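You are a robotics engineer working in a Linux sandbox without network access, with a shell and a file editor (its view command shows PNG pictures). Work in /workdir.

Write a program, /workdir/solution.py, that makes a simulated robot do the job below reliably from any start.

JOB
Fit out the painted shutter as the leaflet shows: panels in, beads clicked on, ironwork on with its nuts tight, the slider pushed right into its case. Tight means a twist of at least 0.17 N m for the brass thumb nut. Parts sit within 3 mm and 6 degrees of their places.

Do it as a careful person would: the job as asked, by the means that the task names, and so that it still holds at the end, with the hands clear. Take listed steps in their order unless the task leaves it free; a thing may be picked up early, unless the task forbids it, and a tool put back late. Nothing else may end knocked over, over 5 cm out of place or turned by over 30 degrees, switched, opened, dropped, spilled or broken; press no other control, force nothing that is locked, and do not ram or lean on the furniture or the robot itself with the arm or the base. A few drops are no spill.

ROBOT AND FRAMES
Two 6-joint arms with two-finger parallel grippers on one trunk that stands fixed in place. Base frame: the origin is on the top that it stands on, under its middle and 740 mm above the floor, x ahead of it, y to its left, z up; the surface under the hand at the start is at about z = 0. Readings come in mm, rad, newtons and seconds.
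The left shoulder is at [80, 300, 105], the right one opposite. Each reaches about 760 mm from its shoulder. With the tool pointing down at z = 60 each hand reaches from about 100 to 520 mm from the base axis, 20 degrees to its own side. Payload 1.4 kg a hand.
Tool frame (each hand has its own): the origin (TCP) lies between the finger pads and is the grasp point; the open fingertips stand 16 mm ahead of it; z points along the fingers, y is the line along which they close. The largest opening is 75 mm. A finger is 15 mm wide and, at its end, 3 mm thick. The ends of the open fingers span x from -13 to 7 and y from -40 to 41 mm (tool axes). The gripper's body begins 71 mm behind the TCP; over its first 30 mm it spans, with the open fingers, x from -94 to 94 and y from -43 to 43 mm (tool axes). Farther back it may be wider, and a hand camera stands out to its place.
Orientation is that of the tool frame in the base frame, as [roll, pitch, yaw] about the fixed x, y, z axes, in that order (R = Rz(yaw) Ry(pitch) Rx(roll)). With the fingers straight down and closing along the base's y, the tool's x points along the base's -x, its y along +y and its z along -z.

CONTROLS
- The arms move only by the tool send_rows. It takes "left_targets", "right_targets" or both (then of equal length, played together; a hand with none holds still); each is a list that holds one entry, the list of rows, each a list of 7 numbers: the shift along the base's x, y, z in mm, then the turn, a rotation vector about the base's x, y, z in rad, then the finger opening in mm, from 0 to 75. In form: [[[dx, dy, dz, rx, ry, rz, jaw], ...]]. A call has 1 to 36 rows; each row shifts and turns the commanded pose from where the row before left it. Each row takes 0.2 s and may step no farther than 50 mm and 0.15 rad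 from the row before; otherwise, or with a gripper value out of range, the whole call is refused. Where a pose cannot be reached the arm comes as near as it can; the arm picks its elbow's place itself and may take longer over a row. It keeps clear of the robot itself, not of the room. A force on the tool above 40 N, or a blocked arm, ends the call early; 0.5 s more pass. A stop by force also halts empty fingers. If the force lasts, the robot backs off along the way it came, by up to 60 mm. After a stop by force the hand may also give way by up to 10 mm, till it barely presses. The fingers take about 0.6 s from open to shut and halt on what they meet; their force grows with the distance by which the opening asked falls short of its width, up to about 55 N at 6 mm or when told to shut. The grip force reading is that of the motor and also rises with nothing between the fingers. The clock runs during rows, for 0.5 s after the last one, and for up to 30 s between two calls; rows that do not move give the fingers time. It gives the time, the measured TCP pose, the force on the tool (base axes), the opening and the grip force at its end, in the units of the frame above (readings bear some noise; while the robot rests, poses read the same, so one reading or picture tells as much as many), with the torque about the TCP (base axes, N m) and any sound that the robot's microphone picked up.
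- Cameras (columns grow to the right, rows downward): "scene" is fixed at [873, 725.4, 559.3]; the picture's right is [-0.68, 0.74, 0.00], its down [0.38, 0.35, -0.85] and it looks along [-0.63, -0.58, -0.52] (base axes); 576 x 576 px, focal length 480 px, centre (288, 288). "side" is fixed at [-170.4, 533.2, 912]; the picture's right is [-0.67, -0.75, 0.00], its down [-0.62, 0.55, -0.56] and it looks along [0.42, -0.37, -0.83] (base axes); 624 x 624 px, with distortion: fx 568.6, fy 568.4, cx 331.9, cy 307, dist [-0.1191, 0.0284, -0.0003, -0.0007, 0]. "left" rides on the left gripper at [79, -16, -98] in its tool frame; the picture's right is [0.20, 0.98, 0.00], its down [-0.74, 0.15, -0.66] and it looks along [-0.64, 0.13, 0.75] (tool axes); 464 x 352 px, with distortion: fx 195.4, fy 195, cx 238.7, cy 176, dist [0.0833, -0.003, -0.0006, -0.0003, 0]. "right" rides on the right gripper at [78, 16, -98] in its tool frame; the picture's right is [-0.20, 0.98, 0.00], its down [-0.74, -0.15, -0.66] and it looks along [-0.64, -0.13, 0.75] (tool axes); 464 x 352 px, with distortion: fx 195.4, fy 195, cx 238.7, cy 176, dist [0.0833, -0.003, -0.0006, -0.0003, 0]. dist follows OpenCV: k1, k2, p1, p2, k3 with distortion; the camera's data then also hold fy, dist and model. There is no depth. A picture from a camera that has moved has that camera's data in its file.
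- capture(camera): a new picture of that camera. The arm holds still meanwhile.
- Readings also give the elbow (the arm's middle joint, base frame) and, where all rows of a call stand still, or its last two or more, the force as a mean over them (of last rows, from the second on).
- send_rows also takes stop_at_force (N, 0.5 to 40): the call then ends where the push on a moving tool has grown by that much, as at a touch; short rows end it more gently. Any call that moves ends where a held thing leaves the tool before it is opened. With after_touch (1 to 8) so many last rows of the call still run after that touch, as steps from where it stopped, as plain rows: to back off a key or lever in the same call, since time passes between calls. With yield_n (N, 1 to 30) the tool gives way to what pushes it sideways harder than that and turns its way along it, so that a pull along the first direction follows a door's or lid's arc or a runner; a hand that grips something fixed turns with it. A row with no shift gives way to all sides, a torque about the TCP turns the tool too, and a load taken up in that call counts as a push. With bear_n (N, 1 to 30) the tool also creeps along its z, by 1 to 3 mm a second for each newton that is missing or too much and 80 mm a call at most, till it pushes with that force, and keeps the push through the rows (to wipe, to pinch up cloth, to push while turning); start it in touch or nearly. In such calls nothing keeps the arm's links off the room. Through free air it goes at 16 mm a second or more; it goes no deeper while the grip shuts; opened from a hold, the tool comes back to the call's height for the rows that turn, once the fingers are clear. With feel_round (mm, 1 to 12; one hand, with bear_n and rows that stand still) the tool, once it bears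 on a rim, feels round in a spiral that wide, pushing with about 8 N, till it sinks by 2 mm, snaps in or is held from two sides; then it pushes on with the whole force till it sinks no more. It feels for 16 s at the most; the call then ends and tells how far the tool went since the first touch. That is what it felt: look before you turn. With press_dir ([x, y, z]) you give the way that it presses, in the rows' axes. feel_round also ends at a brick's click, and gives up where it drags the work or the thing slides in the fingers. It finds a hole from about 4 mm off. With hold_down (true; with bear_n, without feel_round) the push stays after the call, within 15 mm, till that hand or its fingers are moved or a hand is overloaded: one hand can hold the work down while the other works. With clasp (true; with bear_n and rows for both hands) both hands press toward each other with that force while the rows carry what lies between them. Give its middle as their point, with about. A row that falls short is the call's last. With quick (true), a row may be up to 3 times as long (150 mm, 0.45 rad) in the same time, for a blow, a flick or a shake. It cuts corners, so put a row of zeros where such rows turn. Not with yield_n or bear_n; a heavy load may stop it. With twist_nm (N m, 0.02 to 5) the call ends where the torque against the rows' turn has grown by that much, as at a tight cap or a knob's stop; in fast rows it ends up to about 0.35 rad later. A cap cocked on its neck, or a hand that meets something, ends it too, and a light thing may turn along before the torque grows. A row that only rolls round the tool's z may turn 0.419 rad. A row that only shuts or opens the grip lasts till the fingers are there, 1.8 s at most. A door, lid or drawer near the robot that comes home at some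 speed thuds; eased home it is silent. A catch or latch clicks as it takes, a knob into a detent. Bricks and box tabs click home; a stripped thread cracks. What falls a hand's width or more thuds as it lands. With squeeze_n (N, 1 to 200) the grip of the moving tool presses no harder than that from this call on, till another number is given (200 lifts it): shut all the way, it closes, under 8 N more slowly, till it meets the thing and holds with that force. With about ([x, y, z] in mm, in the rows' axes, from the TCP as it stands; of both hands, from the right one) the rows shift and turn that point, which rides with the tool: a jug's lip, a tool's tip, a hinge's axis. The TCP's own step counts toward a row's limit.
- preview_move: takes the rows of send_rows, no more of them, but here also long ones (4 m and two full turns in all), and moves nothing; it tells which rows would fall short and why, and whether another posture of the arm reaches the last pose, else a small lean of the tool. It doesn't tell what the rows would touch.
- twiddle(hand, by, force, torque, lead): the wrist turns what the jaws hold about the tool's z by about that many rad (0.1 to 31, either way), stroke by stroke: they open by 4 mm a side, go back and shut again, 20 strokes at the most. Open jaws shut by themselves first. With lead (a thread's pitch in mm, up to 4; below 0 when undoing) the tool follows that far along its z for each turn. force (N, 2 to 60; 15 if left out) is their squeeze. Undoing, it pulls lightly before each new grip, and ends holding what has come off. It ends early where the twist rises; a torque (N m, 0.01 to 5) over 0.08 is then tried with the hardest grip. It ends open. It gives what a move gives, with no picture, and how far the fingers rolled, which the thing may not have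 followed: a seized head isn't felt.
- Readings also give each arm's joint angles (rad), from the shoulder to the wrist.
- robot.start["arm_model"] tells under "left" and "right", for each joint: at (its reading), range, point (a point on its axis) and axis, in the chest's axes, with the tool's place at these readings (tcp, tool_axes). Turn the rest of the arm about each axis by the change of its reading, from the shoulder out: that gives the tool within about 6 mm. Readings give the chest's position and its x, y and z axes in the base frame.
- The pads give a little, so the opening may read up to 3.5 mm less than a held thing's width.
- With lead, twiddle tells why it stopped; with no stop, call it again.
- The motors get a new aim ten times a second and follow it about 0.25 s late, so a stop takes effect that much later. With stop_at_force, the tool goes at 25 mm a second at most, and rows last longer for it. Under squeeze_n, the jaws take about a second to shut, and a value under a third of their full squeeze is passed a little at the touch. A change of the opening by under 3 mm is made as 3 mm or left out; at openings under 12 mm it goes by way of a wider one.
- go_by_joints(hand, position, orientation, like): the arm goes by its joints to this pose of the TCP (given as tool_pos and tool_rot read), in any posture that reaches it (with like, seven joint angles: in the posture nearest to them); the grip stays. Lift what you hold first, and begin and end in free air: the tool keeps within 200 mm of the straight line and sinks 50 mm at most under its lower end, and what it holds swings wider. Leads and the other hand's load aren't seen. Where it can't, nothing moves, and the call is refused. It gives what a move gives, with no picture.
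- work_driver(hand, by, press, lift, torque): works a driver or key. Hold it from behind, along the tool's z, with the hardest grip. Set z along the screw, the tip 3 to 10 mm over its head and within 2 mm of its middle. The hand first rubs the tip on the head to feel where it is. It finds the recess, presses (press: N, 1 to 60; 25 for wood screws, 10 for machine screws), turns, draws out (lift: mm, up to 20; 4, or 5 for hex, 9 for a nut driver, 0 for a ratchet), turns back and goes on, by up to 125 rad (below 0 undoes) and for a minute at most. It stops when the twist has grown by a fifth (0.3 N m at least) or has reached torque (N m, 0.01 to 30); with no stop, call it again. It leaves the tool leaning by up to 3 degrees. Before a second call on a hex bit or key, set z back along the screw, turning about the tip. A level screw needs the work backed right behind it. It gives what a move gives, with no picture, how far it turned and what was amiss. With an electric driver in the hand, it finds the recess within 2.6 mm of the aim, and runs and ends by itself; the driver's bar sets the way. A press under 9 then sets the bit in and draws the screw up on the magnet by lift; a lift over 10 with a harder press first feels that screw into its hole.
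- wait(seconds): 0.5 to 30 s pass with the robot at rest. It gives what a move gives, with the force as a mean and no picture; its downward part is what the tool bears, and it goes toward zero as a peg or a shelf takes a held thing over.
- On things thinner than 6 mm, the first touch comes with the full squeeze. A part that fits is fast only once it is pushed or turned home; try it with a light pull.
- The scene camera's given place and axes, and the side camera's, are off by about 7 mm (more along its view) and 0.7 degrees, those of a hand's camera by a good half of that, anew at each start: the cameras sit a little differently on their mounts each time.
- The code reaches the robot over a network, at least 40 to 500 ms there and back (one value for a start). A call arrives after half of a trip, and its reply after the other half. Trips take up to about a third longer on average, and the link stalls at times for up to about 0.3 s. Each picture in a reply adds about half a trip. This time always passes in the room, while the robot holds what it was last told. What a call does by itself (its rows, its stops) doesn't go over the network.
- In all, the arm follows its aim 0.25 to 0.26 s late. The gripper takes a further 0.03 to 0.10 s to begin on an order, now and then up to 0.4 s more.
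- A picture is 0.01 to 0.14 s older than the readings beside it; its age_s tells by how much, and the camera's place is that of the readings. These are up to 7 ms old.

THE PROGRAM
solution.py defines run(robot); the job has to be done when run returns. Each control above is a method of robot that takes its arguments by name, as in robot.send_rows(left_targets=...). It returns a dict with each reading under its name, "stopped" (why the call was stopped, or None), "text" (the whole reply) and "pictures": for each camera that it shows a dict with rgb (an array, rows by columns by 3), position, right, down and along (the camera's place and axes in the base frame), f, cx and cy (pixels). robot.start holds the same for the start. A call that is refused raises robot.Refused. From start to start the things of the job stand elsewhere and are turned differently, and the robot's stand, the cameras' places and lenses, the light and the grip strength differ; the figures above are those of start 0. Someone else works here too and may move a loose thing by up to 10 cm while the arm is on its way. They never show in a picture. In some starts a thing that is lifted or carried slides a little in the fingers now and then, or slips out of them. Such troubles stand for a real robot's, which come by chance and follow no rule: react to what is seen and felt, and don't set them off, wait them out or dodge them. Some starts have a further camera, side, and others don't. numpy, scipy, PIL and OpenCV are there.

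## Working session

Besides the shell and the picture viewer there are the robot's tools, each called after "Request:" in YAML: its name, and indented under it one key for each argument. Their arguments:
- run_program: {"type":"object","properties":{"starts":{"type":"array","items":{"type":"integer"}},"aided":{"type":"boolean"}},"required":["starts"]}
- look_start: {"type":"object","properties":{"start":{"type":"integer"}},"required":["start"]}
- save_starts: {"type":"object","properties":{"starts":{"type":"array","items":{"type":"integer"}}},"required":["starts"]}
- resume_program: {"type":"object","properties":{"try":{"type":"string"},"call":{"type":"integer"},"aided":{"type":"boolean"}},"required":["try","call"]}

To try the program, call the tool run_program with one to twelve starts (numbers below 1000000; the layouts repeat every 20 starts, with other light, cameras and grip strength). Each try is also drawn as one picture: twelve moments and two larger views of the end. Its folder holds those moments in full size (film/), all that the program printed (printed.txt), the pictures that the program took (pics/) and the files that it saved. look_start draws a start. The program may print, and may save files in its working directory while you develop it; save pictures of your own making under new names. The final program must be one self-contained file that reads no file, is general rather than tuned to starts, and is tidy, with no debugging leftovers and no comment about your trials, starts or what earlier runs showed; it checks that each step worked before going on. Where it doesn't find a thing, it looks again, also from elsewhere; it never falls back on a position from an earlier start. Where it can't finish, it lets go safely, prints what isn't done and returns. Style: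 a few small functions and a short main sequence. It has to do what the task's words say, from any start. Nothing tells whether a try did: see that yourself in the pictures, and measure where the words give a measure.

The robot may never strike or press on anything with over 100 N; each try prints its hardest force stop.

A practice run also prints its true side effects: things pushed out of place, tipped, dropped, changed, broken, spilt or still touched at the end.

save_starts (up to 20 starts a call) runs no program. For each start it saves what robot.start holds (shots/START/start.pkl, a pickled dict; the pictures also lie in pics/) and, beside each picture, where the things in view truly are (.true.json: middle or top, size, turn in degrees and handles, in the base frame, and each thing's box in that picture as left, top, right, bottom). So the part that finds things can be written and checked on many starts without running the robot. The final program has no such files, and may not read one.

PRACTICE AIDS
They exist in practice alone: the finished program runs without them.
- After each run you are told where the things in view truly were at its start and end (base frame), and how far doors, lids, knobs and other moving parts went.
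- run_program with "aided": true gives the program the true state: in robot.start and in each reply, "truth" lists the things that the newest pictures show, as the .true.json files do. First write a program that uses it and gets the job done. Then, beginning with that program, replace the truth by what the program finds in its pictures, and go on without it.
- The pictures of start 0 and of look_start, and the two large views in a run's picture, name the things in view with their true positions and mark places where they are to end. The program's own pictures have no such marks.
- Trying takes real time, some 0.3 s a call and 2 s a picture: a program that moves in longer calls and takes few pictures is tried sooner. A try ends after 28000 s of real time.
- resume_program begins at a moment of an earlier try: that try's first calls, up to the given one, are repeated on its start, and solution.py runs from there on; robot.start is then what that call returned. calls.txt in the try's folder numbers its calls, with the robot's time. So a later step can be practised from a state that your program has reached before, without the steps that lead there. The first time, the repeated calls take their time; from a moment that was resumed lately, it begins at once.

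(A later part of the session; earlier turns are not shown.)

```bash
cd /workdir && cat mk.sh && wc -l src/* && cat src/a_model.py src/b_vision.py
```

```text
#!/bin/sh
cd /workdir; cat src/a_model.py src/b_vision.py src/c_arm.py $(ls src/d_*.py src/e_*.py 2>/dev/null) src/dev.py "$@" > solution.py && python -c "import solution"
  204 src/a_model.py
  328 src/b_vision.py
  223 src/c_arm.py
  161 src/d_plan.py
   58 src/dev.py
  339 src/e_job.py
   92 src/vis0.py
 1405 total
"""Fits out the painted shutter: panels, beads, ironwork, nuts and slider.

All poses are 4 x 4 matrices in mm, in shutter axes: the origin lies on the bench under the shutter's
middle, x points toward the hinge side, z up. A part's own origin is the middle of its underside, with
x along its length. The hand cameras fit edge models of the shutter and the parts to each picture;
every such fit also refines a model of the arm's errors.
"""
import itertools

import cv2
import numpy as np
from numpy.linalg import inv, norm
from scipy.optimize import linprog
from scipy.spatial import ConvexHull
from scipy.spatial.transform import Rotation

# ---------------------------------------------------------------- poses


def shift(x, y, z):
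    T = np.eye(4)
    T[:3, 3] = x, y, z
    return T


def turn(axis, angle):
    T, i, j = np.eye(4), (axis + 1) % 3, (axis + 2) % 3
    T[i, i] = T[j, j] = np.cos(angle)
    T[j, i], T[i, j] = np.sin(angle), -np.sin(angle)
    return T


def spot(x, y, z, degrees=0):
    return shift(x, y, z) @ turn(2, np.radians(degrees))


def from_vector(d):
    T = shift(*d[:3])
    T[:3, :3] = cv2.Rodrigues(np.array(d[3:], float))[0]
    return T


def to_vector(T):
    return np.r_[T[:3, 3], Rotation.from_matrix(T[:3, :3]).as_rotvec()]


def carry(T, points):
    return np.asarray(points) @ T[:3, :3].T + T[:3, 3]


def unit(v):
    return v / np.maximum(norm(v, axis=-1, keepdims=True), 1e-9)


def ramp(value, zero, one):
    return ((value - zero) / (one - zero)).clip(0, 1)


def spread(mm, degrees):
    """Standard deviations of a pose, as six numbers."""
    return np.r_[np.broadcast_to(mm, 3), np.radians(np.broadcast_to(degrees, 3))]


def heading(T):
    return np.degrees(np.arctan2(T[1, 0], T[0, 0]))


def apart(A, B):
    """How far the origins of two poses, and points 50 mm from them, lie apart."""
    return norm(to_vector(inv(A) @ B) * (1, 1, 1, 50, 50, 50))


# ---------------------------------------------------------------- shapes

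ANY, RED, PLY, TEAL, ORANGE, BLACK, BRASS, STEEL, BENCH = range(9)
# Weighted log brightness, log red / green and log blue / green of each material.
COLOURS = np.array([[2.05, .17, -.27], [1.98, .60, -.32], [2.20, .16, -.34], [2.18, -.40, -.03],
                    [2.02, .60, -.60], [1.72, .06, -.06], [1.95, .33, -1.2], [2.05, .08, -.10],
                    [2.05, .18, -.26]])
BOARD, TOP, PLATE = 9.0, 36.7, 3.0    # heights of the board, of the shutter's face and of an iron plate


def box(xs, ys, zs):
    return np.array(list(itertools.product(xs, ys, zs)), float)


def rod(a, b, radius, sides=16):
    axis = unit(np.subtract(b, a))
    u = unit(np.cross(axis, (0, 1, 0) if abs(axis[1]) < .9 else (1, 0, 0)))
    t = np.arange(sides) * 2 * np.pi / sides
    ring = radius * (1 + 3.3 / sides ** 2) * (np.outer(np.cos(t), u) + np.outer(np.sin(t), np.cross(axis, u)))
    return np.vstack([ring + a, ring + b])


class Shape:
    """Convex solids, each (corners, material), and upright holes, each (x, y, radius), in its plate."""

    def __init__(self, solids, holes=()):
        self.solids, self.holes = solids, holes
        self.corners = np.vstack([corners for corners, _ in solids])
        self.materials = np.array([material for _, material in solids])
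        planes, first, ends, faces = [], [], [], []
        for corners, _ in solids:
            hull = ConvexHull(corners)
            sides, face = np.unique(hull.equations.round(4) + 0., axis=0, return_inverse=True)
            first.append(sum(map(len, planes)))
            planes.append(sides)
            face = face.ravel() + first[-1]
            for (f, k), g in np.ndenumerate(hull.neighbors):
                if g > f and face[f] != face[g]:
                    ends.append(corners[np.delete(hull.simplices[f], k)])
                    faces.append((face[f], face[g]))
        self.planes, self.first = np.vstack(planes), np.array(first)
        self.ends, self.faces = np.array(ends), np.array(faces)
        self.radius = norm(self.corners, axis=1).max()
        self.middle = (self.corners.min(0) + self.corners.max(0)) / 2
        skin = np.linspace(self.ends[:, 0], self.ends[:, 1], 15).reshape(-1, 3)
        self.skin = skin[np.unique((skin // 9).astype(int), axis=0, return_index=True)[1]]

    def hit(self, eye, rays):
        """Multiple of each ray at which it first meets the shape, and the material and the normal there."""
        slope = (rays @ self.planes[:, :3].T + 1e-12).astype(np.float32)
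        t = -(self.planes[:, :3] @ eye + self.planes[:, 3]).astype(np.float32) / slope
        enter = np.maximum.reduceat(np.where(slope < 0, t, -1e9), self.first, 1)
        leave = np.minimum.reduceat(np.where(slope > 0, t, 1e9), self.first, 1)
        enter[(enter > leave) | (enter < 0)] = 1e9
        depth = enter.min(1)
        return depth, self.materials[enter.argmin(1)], self.planes[abs(t - depth[:, None]).argmin(1), :3]

    def distance(self, points):
        heights = (points @ self.planes[:, :3].T + self.planes[:, 3]).astype(np.float32)
        return np.maximum.reduceat(heights, self.first, 1).min(1)


STUDS = [(88.3, 125), (88.3, -125), (-93, 175), (-93, 15), (-93, -45)]
PINS = [(88.3, 151), (88.3, 99), (88.3, -99), (88.3, -151), (-77, -165), (-109, -165)]


def shutter_shape():
    """The frame with its rebates, tongues, studs and pins, on its board on the bench."""
    solids = []
    for zs, x, y in (((TOP - 10, TOP), 46, 55.8), ((BOARD, TOP - 10), 37.4, 47.4)):
        solids += [(box((s * x, s * 125), (-200, 200), zs), RED) for s in (1, -1)]
        solids += [(box((-x, x), ys, zs), RED) for ys in ((-200, -85 - y), (y - 85, 85 - y), (85 + y, 200))]
    for middle, s in itertools.product((85, -85), (1, -1)):
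        solids += [(box((s * 47.6, s * 52.4), (middle - 58.5, middle + 58.5), (TOP, TOP + 4.8)), PLY),
                   (box((-29.7, 29.7), (middle + s * 57.6, middle + s * 62.4), (TOP, TOP + 4.8)), PLY),
                   (box((s * 85, s * 137), (2 * middle, 2.5 * middle), (BOARD, BOARD + 10)), PLY)]
    solids += [(rod((x, y, TOP), (x, y, TOP + 13.5), 2.7, 8), STEEL) for x, y in STUDS]
    solids += [(rod((x, y, TOP), (x, y, TOP + 6.6), 2.1, 8), STEEL) for x, y in PINS]
    return Shape(solids + [(box((-149.7, 229.2), (-449, 449), (0, BOARD)), PLY),
                           (box((-900, 900), (-1500, 1500), (-50, 0)), BENCH)])


def bead_shape(length):
    return Shape([(box((.4 - length / 2, length / 2 - .4), (-8.55, 8.55), (.6, 13.1)), TEAL)])


BOW = [(-57, 0, 6), (-40, 0, 25), (-20, 0, 36.8), (20, 0, 36.8), (40, 0, 25), (57, 0, 6)]
SHUTTER = shutter_shape()
SHAPES = {
    "panel": Shape([(box((-54.9, 54.9), (-45, 45), (1.2, 9.3)), ORANGE),
                    (box((-30, 30), (-20.2, 20.2), (9.3, 20.5)), ORANGE)]),
    "long bead": bead_shape(138),
    "short bead": bead_shape(80),
    "hinge": Shape([(box((-36, 36), (-37, 22), (0, PLATE)), BLACK), (box((-25, 25), (22, 29), (0, PLATE)), BLACK),
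                    (rod((-25, 29.6, 7.6), (25, 29.6, 7.6), 7.3), BLACK)],
                   [(0, -14.8, 3.6), (26, -14.8, 3), (-26, -14.8, 3)]),
    "case": Shape([(box((-84, 84), (-22, 22), (0, 3.4)), BLACK),
                   (box((-29, 84), (-8.6, 8.6), (3.4, 18)), BLACK)],
                  [(-69, 0, 3.7), (51, 16, 3.1), (51, -16, 3.1)]),
    "handle": Shape([(box((s * 52, s * 95), (-13, 13), (0, PLATE)), BLACK) for s in (1, -1)]
                    + [(rod(a, b, 5.1, 12), BLACK) for a, b in zip(BOW, BOW[1:])],
                    [(80, 0, 3.6), (-80, 0, 3.6)]),
    "nut": Shape([(rod((0, 0, 8), (0, 0, 19.6), 11.7, 24), BRASS), (rod((0, 0, 0), (0, 0, 8), 7.5), BRASS)]),
    "slider": Shape([(box((-62, 62), (-5, 5), (0, 10)), STEEL),
                     (np.vstack([rod((-41.5, 0, 20.7), (-41.5, 0, 31), 7.8),
                                 rod((-41.5, 0, 31), (-41.5, 0, 33.6), 5.2)]), BRASS)]),
}
# The leaflet's steps, in order: each kind of part with its places.
STEPS = {
    "panel": [spot(0, y, TOP - 10, 90) for y in (85, -85)],
    "long bead": [spot(x, y, TOP, 90) for y in (85, -85) for x in (50, -50)],
    "short bead": [spot(0, y, TOP) for y in (-145, -25, 25, 145)],
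    "hinge": [spot(103.1, y, TOP, -90) for y in (-125, 125)],
    "case": [spot(-93, -114, TOP, -90)],
    "handle": [spot(-93, 95, TOP, -90)],
    "nut": [spot(x, y, TOP + PLATE) for x, y in STUDS],
    "slider": [spot(-93, -158.5, TOP + 3.8, -90)],
}


class Trouble(Exception):
    """A step did not work out."""


class Part:
    """A part where it is believed to be; a held part's pose is relative to the tool."""

    def __init__(self, kind, pose, score=0.):
        self.kind, self.shape, self.pose, self.score = kind, SHAPES[kind], pose, score
        self.fitted = self.whole = False


# ---------------------------------------------------------------- pictures


def tint(rgb):
    """Colours in the terms of COLOURS."""
    v = np.log(np.maximum(rgb, 0) + 8)
    return np.stack([.45 * v.mean(-1), v[..., 0] - v[..., 1], v[..., 2] - v[..., 1]], -1)


class View:
    """A picture with its lens, its camera's pose and a mask of the pixels that show the room."""

    def __init__(self, picture):
        self.rgb = picture["rgb"].astype(np.float32)
        self.focal = np.array([picture["f"], picture.get("fy", picture["f"])])
        self.centre = np.array([picture["cx"], picture["cy"]]) - .5
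        self.lens = np.array(picture.get("dist", np.zeros(5)))
        self.pose = shift(*picture["position"])
        axes = np.array([picture["right"], picture["down"], picture["along"]]).T
        self.pose[:3, :3] = Rotation.from_matrix(axes).as_matrix()
        self.free = np.zeros(self.rgb.shape[:2], bool)
        self.free[2:-2, 2:-2] = True

    def pixels(self, points):
        """Where points, given in the camera's axes, are seen."""
        x, y = (np.clip(points[..., i] / np.maximum(points[..., 2], 1), -2, 2) for i in (0, 1))
        r, k = x * x + y * y, self.lens
        scale = 1 + r * (k[0] + k[1] * r)
        return self.centre + self.focal * np.stack([x * scale + 2 * k[2] * x * y + k[3] * (r + 2 * x * x),
                                                    y * scale + 2 * k[3] * x * y + k[2] * (r + 2 * y * y)], -1)

    def normals(self, points, tangents):
        """Normals of edges in the picture, and the pixels that these edges move per mm along each axis."""
        normal = unit(self.pixels(points + .1 * unit(tangents)) - self.pixels(points))[:, ::-1] * (1, -1)
        moves = [((self.pixels(points + d) - self.pixels(points - d)) * normal).sum(1) for d in np.eye(3) / 2]
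        return normal, np.stack(moves, 1)

    def shows(self, pixels):
        i = np.rint(pixels).astype(int)
        return self.free[i[..., 1].clip(0, self.free.shape[0] - 1), i[..., 0].clip(0, self.free.shape[1] - 1)]

    def colours(self, pixels):
        u = pixels.astype(np.float32)
        return cv2.remap(self.rgb, u[..., 0], u[..., 1], cv2.INTER_CUBIC, borderMode=cv2.BORDER_REPLICATE)


def cast(scene, rays):
    """First hits of rays from the camera in a scene of (shape, pose in the camera's axes)."""
    depth, material, normal = np.full(len(rays), 1e9), np.full(len(rays), ANY), np.zeros_like(rays)
    for shape, pose in scene:
        some = np.flatnonzero(norm(np.cross(unit(rays), pose[:3, 3]), axis=1) < shape.radius)
        if len(some):
            t, m, n = shape.hit(inv(pose)[:3, 3], rays[some] @ pose[:3, :3])
            nearer = t < depth[some]
            some = some[nearer]
            depth[some], material[some], normal[some] = t[nearer], m[nearer], n[nearer] @ pose[:3, :3].T
    return depth, material, normal


def edge_points(shape, eye, focal):
    """Points with tangents, about 3 pixels apart, on the edges and hole rims that face the eye."""
    front = (shape.planes[:, :3] @ eye + shape.planes[:, 3] > 0)[shape.faces]
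    sharp = shape.planes[shape.faces, :3].prod(1).sum(1) < .6
    a, b = shape.ends[(front[:, 0] != front[:, 1]) | (front[:, 0] & sharp)].transpose(1, 0, 2)
    sight = (a + b) / 2 - eye
    counts = np.ceil(norm(np.cross(b - a, unit(sight)), axis=1) * focal / norm(sight, axis=1) / 3)
    counts = counts.astype(int).clip(1, 150)
    edge = np.repeat(np.arange(len(counts)), counts)
    t = (np.arange(len(edge)) - (np.cumsum(counts) - counts)[edge] + .5) / counts[edge]
    points, tangents = [a[edge] + (b - a)[edge] * t[:, None]], [(b - a)[edge]]
    for x, y, radius in shape.holes:
        sight = eye - (x, y, 0)
        if focal * (2 * radius * sight[2] - PLATE * norm(sight[:2])) / (sight @ sight) < 3.5:
            continue
        angle = np.arctan2(eye[1] - y, eye[0] - x) + np.radians(range(-75, 76, 25))
        out = np.c_[np.cos(angle), np.sin(angle), 0 * angle]
        points.append(radius * out + (x, y, PLATE))
        tangents.append(np.cross(out, (0, 0, 1)))
    return np.vstack(points), np.vstack(tangents), np.arange(sum(map(len, points))) >= len(edge)


def outline(view, shape, pose, scene, creases):
    """Visible points of a shape's edges, in the camera's axes.

    Each comes with its normal, its moves, the materials on both sides and its flank: 0 or 1 at the ends, else 2.
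    """
    points, tangents, rim = edge_points(shape, inv(pose)[:3, 3], view.focal[0])
    flank = np.where(rim | (abs(tangents[:, 0]) > abs(tangents[:, 1])), 2, points[:, 0] > 0)
    points, tangents = carry(pose, points), tangents @ pose[:3, :3].T
    keep = view.shows(view.pixels(points)) & (points[:, 2] > 20)
    points, tangents, rim, flank = points[keep], tangents[keep], rim[keep], flank[keep]
    normal, moves = view.normals(points, tangents)
    aside = .5 * moves / np.maximum((moves ** 2).sum(1, keepdims=True), 1e-9)
    (t0, m0, n0), (t1, m1, n1) = cast(scene, points - aside), cast(scene, points + aside)
    hidden_by = (1 - np.maximum(t0, t1)) * norm(points, axis=1)
    keep = (hidden_by < 2.5) & (rim | (m0 != m1) | (abs(t0 - t1) > .04) | creases & ((n0 * n1).sum(1) < .6))
    sides = np.where(rim[:, None], ANY, np.c_[m0, m1])
    return points[keep], normal[keep], moves[keep], sides[keep], flank[keep]


def find_edges(view, pixels, normal, sides, reach):
    """Offset along each normal to the edge that best parts the expected materials, and its merit."""
    if not len(pixels):
        return np.zeros(0), np.zeros(0)
    steps = np.arange(-reach - 2.5, reach + 2.6, .5)
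    line, along = pixels[:, None] + steps[:, None] * normal[:, None], normal[:, None, ::-1] * (1, -1)
    rgb = sum(view.colours(line + k * along) for k in (-1, 0, 1)) / 3
    slope = norm(rgb[:, 2:] - rgb[:, :-2], axis=-1)
    slope = (slope[:, :-2] + 2 * slope[:, 1:-1] + slope[:, 2:]) / 4
    before, here, after = slope[:, 2:-4], slope[:, 3:-3], slope[:, 4:-2]
    colour, steps = tint(rgb), steps[5:-5]
    change, due = colour[:, 9:-1] - colour[:, 1:-9], (COLOURS[sides[:, 1]] - COLOURS[sides[:, 0]])[:, None]
    size, vague = norm(change, axis=-1), np.isin(sides, (ANY, STEEL))
    merit = (unit(change) * unit(due)).sum(-1) * (.6 * ramp(size, 0, .12) + .4 * ramp(size, 0, .4))
    for k, seen in enumerate((colour[:, 1:-9], colour[:, 9:-1])):
        off = norm((seen - COLOURS[sides[:, k], None])[..., 1:], axis=-1)
        merit *= np.exp(-(off / np.where(sides[:, k, None] == BRASS, 1.4, .7)) ** 2)
    merit = np.where(vague.any(1)[:, None], .7 * ramp(size, 0, .25), np.maximum(merit, .4 * ramp(size, 0, .15)))
    merit = np.where((sides == (ANY, BLACK)).all(1)[:, None], ramp(change[..., 0], 0, -.25), merit)
    merit *= (here >= before) & (here > after) & view.shows(line[:, 5:-5])
    merit *= ramp(here, 1, 5)
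    best = np.arange(len(pixels)), (merit * np.exp(-.4 * (steps / reach) ** 2)).argmax(1)
    fine = .25 * (before - after)[best] / np.minimum((before - 2 * here + after)[best], -1e-6)
    return steps[best[1]] + fine.clip(-.5, .5), np.where(merit[best] > .2, merit[best], 0)


def edge_terms(view, shape, pose, scene, reach, creases=False):
    """Normal equations for a small move of a shape in the camera's axes; per flank, points that fit and all points."""
    points, normal, moves, sides, flank = outline(view, shape, pose, scene, creases)
    offset, merit = find_edges(view, view.pixels(points), normal, sides, reach)
    jacobian = np.c_[moves, np.cross(points, moves)]
    weight = merit / (1 + (offset / max(reach / 3, .7)) ** 2) * np.where((sides == BENCH).any(1), .3, 1)
    agreement = ramp(merit, 0, .45) * np.exp(-(offset / 1.5) ** 2)
    telling = np.where((sides[:, 0] != sides[:, 1]) | (sides[:, 0] == ANY), 1, .25)
    tally = np.array([np.bincount(flank, agreement * telling, 3), np.bincount(flank, telling, 3)])
    return jacobian.T @ (jacobian * weight[:, None]), jacobian.T @ (weight * offset), tally


def adjoint(T):
    """Turns a small move in T's own axes into one in the axes that T is given in."""
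    R = T[:3, :3]
    return np.block([[R, np.cross(T[:3, 3], R.T).T], [np.zeros((3, 3)), R]])


def fit_view(view, doubt, parts, part=None, part_doubt=None, mount=None, reaches=(5, 3, 2, 2)):
    """Refines the camera's pose (given its covariance; None holds it) and one part's pose by their edges.

    With a mount (the camera's pose in the tool) that part is a held one, and its doubt is about the tool.
    Returns the camera's new covariance, and the share of the shutter's edges that fit.
    """
    first_view, first_part = view.pose, part.pose if part else np.eye(4)
    prior = np.zeros((12, 12))
    prior[:6, :6] = np.eye(6) * 1e12 if doubt is None else inv(doubt)
    axes = adjoint(shift(*-first_part[:3, 3]) @ first_part if mount is None else first_part)
    prior[6:, 6:] = np.eye(6) if part is None else axes.T @ np.diag(part_doubt ** -2.) @ axes
    others, agreement = [p for p in parts if p is not part], 0.
    for reach in reaches:
        back = inv(view.pose)
        scene = [(SHUTTER, back)] + [(p.shape, back @ p.pose) for p in others]
        known = [] if doubt is None else [0] + [i + 1 for i, p in enumerate(others) if p.fitted]
        if part:
            scene.append((part.shape, (back if mount is None else inv(mount)) @ part.pose))
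        H = prior.copy()
        g = -prior @ np.r_[to_vector(inv(first_view) @ view.pose),
                           to_vector(inv(first_part) @ part.pose) if part else np.zeros(6)]
        for i in known:
            h, b, (good, count) = edge_terms(view, *scene[i], scene, reach)
            H[:6, :6] += h
            g[:6] -= b
            agreement = good.sum() / (count.sum() + 20) if i == 0 else agreement
        if part:
            h, b, (good, count) = edge_terms(view, *scene[-1], scene, reach, True)
            link = np.hstack([-np.eye(6) * (mount is None), adjoint(scene[-1][1])])
            H += link.T @ h @ link
            g += link.T @ b
            part.score = good.sum() / (count.sum() + 3) * ((good + .5) / (count + .5))[:2].min() ** .5
            part.whole = count[:2].min() > 1.5
        step = np.linalg.solve(H, g)
        view.pose = view.pose @ from_vector(step[:6])
        if part:
            part.pose = part.pose @ from_vector(step[6:])
    return inv(H)[:6, :6], agreement


# ---------------------------------------------------------------- finding things


def likeness(colour, material):
    """From 0 to 1: how much each colour looks like the material."""
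    light, red, blue = np.moveaxis(colour, -1, 0)
    if material == TEAL:
        return ramp(red, 0, -.2)
    if material == RED:
        return ramp(red, .25, .4) * ramp(blue, -.55, -.45)
    if material == ORANGE:
        return ramp(red, .3, .45) * ramp(blue, -.25, -.4)
    if material == BRASS:
        return ramp(blue, -.5, -.75) * ramp(red, .62, .5)
    if material == STEEL:    # it mirrors the room, so it is known only by standing out
        around = cv2.medianBlur((colour * 60 + 80).clip(0, 255).astype(np.uint8), 21)
        return ramp(norm(colour - (around - 79.5) / 60, axis=-1), .06, .2)
    return ramp(blue, -.22, -.13) * ramp(abs(red - .05), .25, .15) * ramp(light, 2.2, 2.05)


def top_view(view, middle, half, z, cell):
    """Colours of a square of the level z from above, where they are seen, and the square's corner."""
    corner = np.subtract(middle, half)
    xs, ys = (corner[i] + np.arange(0, 2 * half, cell) for i in (0, 1))
    grid = np.stack([*np.meshgrid(xs, ys), np.full((len(ys), len(xs)), z)], -1)
    pixels = view.pixels(carry(inv(view.pose), grid))
    return tint(view.colours(pixels)), view.shows(pixels), corner


def stencil(boxes, degrees, cell, rim):
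    """+1 inside boxes (x0, x1, y0, y1) turned by an angle, -1 in a band around them, each summing to one."""
    half = int((np.abs(boxes).reshape(-1, 2, 2).max(2) ** 2).sum(1).max() ** .5 / cell + rim / cell + 2)
    steps = np.arange(-half, half + 1) * cell
    x, y, _ = np.moveaxis(carry(spot(0, 0, 0, -degrees), np.stack(np.broadcast_arrays(steps, steps[:, None], 0), -1)), -1, 0)
    gap = np.min([np.max([x0 - x, x - x1, y0 - y, y - y1], 0) for x0, x1, y0, y1 in boxes], 0)
    inside, band = gap < 0, (gap > rim / 3) & (gap < rim)
    return (inside / inside.sum() - band / band.sum()).astype(np.float32)


def best_matches(layers, angles, cell, rim, least, most):
    """Peaks (score, x, y, degrees) of the match between top views and their boxes, best first."""
    scores = np.array([np.min([cv2.filter2D(image.astype(np.float32), -1, stencil(boxes, a, cell, rim),
                                            borderType=cv2.BORDER_CONSTANT) for image, boxes in layers], 0)
                       for a in angles])
    best = cv2.GaussianBlur(scores.max(0), (0, 0), 1)
    peaks = np.argwhere((best > least) & (best >= cv2.dilate(best, np.ones((13, 13)))))
    return sorted(((best[r, c], c * cell, r * cell, angles[scores[:, r, c].argmax()]) for r, c in peaks))[::-1][:most]


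FRAME_BOXES = [(46, 125, -200, 200), (-125, -46, -200, 200), (-46, 46, -200, -141), (-46, 46, -29, 29),
               (-46, 46, 141, 200)]
# For each kind, layers of its plan: colour, height and boxes.
PLANS = {"panel": [(ORANGE, 8, [(-55, 55, -45, 45)])],
         "long bead": [(TEAL, 8, [(-69, 69, -9, 9)])],
         "short bead": [(TEAL, 8, [(-40, 40, -9, 9)])],
         "hinge": [(BLACK, 3, [(-36, 36, -37, 22), (-25, 25, 22, 37)])],
         "case": [(BLACK, 3, [(-84, 84, -22, 22)])],
         "handle": [(BLACK, 2, [(-95, -52, -13, 13), (52, 95, -13, 13)])],
         "nut": [(BRASS, 13, [(-12, 12, -8, 8), (-8, 8, -12, 12)])],
         "slider": [(STEEL, 6, [(-62, 62, -6, 6)]), (BRASS, 26, [(-50, -33, -8, 8)])]}
TWO_WAY = ("panel", "long bead", "short bead", "handle", "nut")    # alike after half a turn


def shutter_match(views, middle, half, angles):
    """The score and pose of the red frame that best explains the views."""
    image = 0
    for view in views:
        colour, seen, corner = top_view(view, middle, half, TOP, 3)
        red = likeness(colour, RED)
        image = image + seen * (red - (1 - red) * ramp(colour[..., 2], -.2, -.3) * ramp(colour[..., 0], 1.9, 2.1))
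    found = best_matches([(image / len(views), FRAME_BOXES)], angles, 3, 24, 0, 1) or [(0, half, half, 0)]
    score, x, y, degrees = found[0]
    return score, spot(corner[0] + x, corner[1] + y, 0, degrees)


def ground(points, parts=()):
    """Heights of what lies uppermost at some points."""
    eye = np.r_[points[:, :2].mean(0), 5000]
    scene = [(SHUTTER, shift(*-eye))] + [(p.shape, shift(*-eye) @ p.pose) for p in parts]
    return (1 - cast(scene, points * (1, 1, 0) - eye)[0].clip(max=1)) * eye[2]


def resting(shape, pose, parts):
    """The poses in which a shape may rest about there: level, and aslant where it lies across an edge."""
    middle, skin = carry(pose, shape.middle), carry(pose, shape.skin)
    under = ground(skin, parts)
    poses = [shift(0, 0, np.median(under) - skin[:, 2].min() + shape.corners[:, 2].min()) @ pose]
    if np.ptp(under) > 2:
        lift, a, b = linprog([1, 0, 0], -np.c_[np.ones(len(skin)), (skin - middle)[:, :2]], skin[:, 2] - under,
                             bounds=[(None, None), (-.5, .5), (-.5, .5)]).x
        poses.append(shift(*middle) @ from_vector([0, 0, lift, *np.arctan([b, -a]), 0]) @ shift(*-middle) @ pose)
    return poses


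def lying_doubt(part):
    level = abs(part.pose[2, :3]).max() > np.cos(.025)
    return spread((8, 8, .4), (.3, .3, 8)) if level else spread((8, 8, 2), (5, 5, 8))


def rolled(kind, degrees):
    """Turns a part about its length, around its middle."""
    return shift(*SHAPES[kind].middle) @ turn(0, np.radians(degrees)) @ shift(*-SHAPES[kind].middle)


def inside_score(view, part):
    """From 0 to 1: whether the part's body has its colour and enough of it is in view."""
    mix, score = np.random.default_rng(0), 1.
    for material in set(part.shape.materials) - {STEEL}:
        points = np.vstack([mix.dirichlet(np.full(len(corners), 1.5 / len(corners)), 60) @ corners
                            for corners, m in part.shape.solids if m == material])
        pixels = view.pixels(carry(inv(view.pose) @ part.pose, points))
        seen, like = view.shows(pixels), likeness(tint(view.colours(pixels[None])[0]), material)
        score *= ramp(seen.mean(), .1, .4) * ramp((like * seen).sum() / (seen.sum() + 1), .1, .6)
    return score


def examine(view, kind, pose, others):
    """The part that best fits the view, of those that lie about there in any of the ways that look much alike."""
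    turns = {"hinge": (0, 90, 180, 270), "case": (0, 180)}.get(kind, [0])
    seen, found = carry(pose, SHAPES[kind].middle), []
    for degrees, roll in itertools.product(turns, (0, 90) if "bead" in kind else [0]):
        laid = spot(*seen[:2], 0, heading(pose) + degrees) @ rolled(kind, roll)
        for guess in resting(SHAPES[kind], laid, others):
            sight, higher = view.pose[:3, 3] - seen, carry(guess, SHAPES[kind].middle)[2] - seen[2]
            part = Part(kind, shift(*sight[:2] * higher / sight[2], 0) @ guess)
            fit_view(view, None, others, part, lying_doubt(part), reaches=(8, 5, 3, 2, 2))
            part.score *= inside_score(view, part) * (.9 if roll else 1)
            found.append(part)
    return max(found, key=lambda p: p.score)


def detect(view, kind, middle, half, others=()):
    """Loose parts of one kind that the view shows in a square, best first."""
    layers = []
    for material, height, boxes in PLANS[kind]:
        colour, seen, corner = top_view(view, middle, half, BOARD + height, 2)
        layers.append((likeness(colour, material) * seen, boxes))
    if layers[-1][0].sum() < 20:
        return []
    angles = range(0, 1 if kind == "nut" else 180 if kind in TWO_WAY else 360, 6)
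    found = [examine(view, kind, spot(corner[0] + x, corner[1] + y, BOARD, degrees), others)
             for _, x, y, degrees in best_matches(layers, angles, 2, 12, .25, 6) if corner[0] + x < 260]
    return sorted(found, key=lambda p: -p.score)
```

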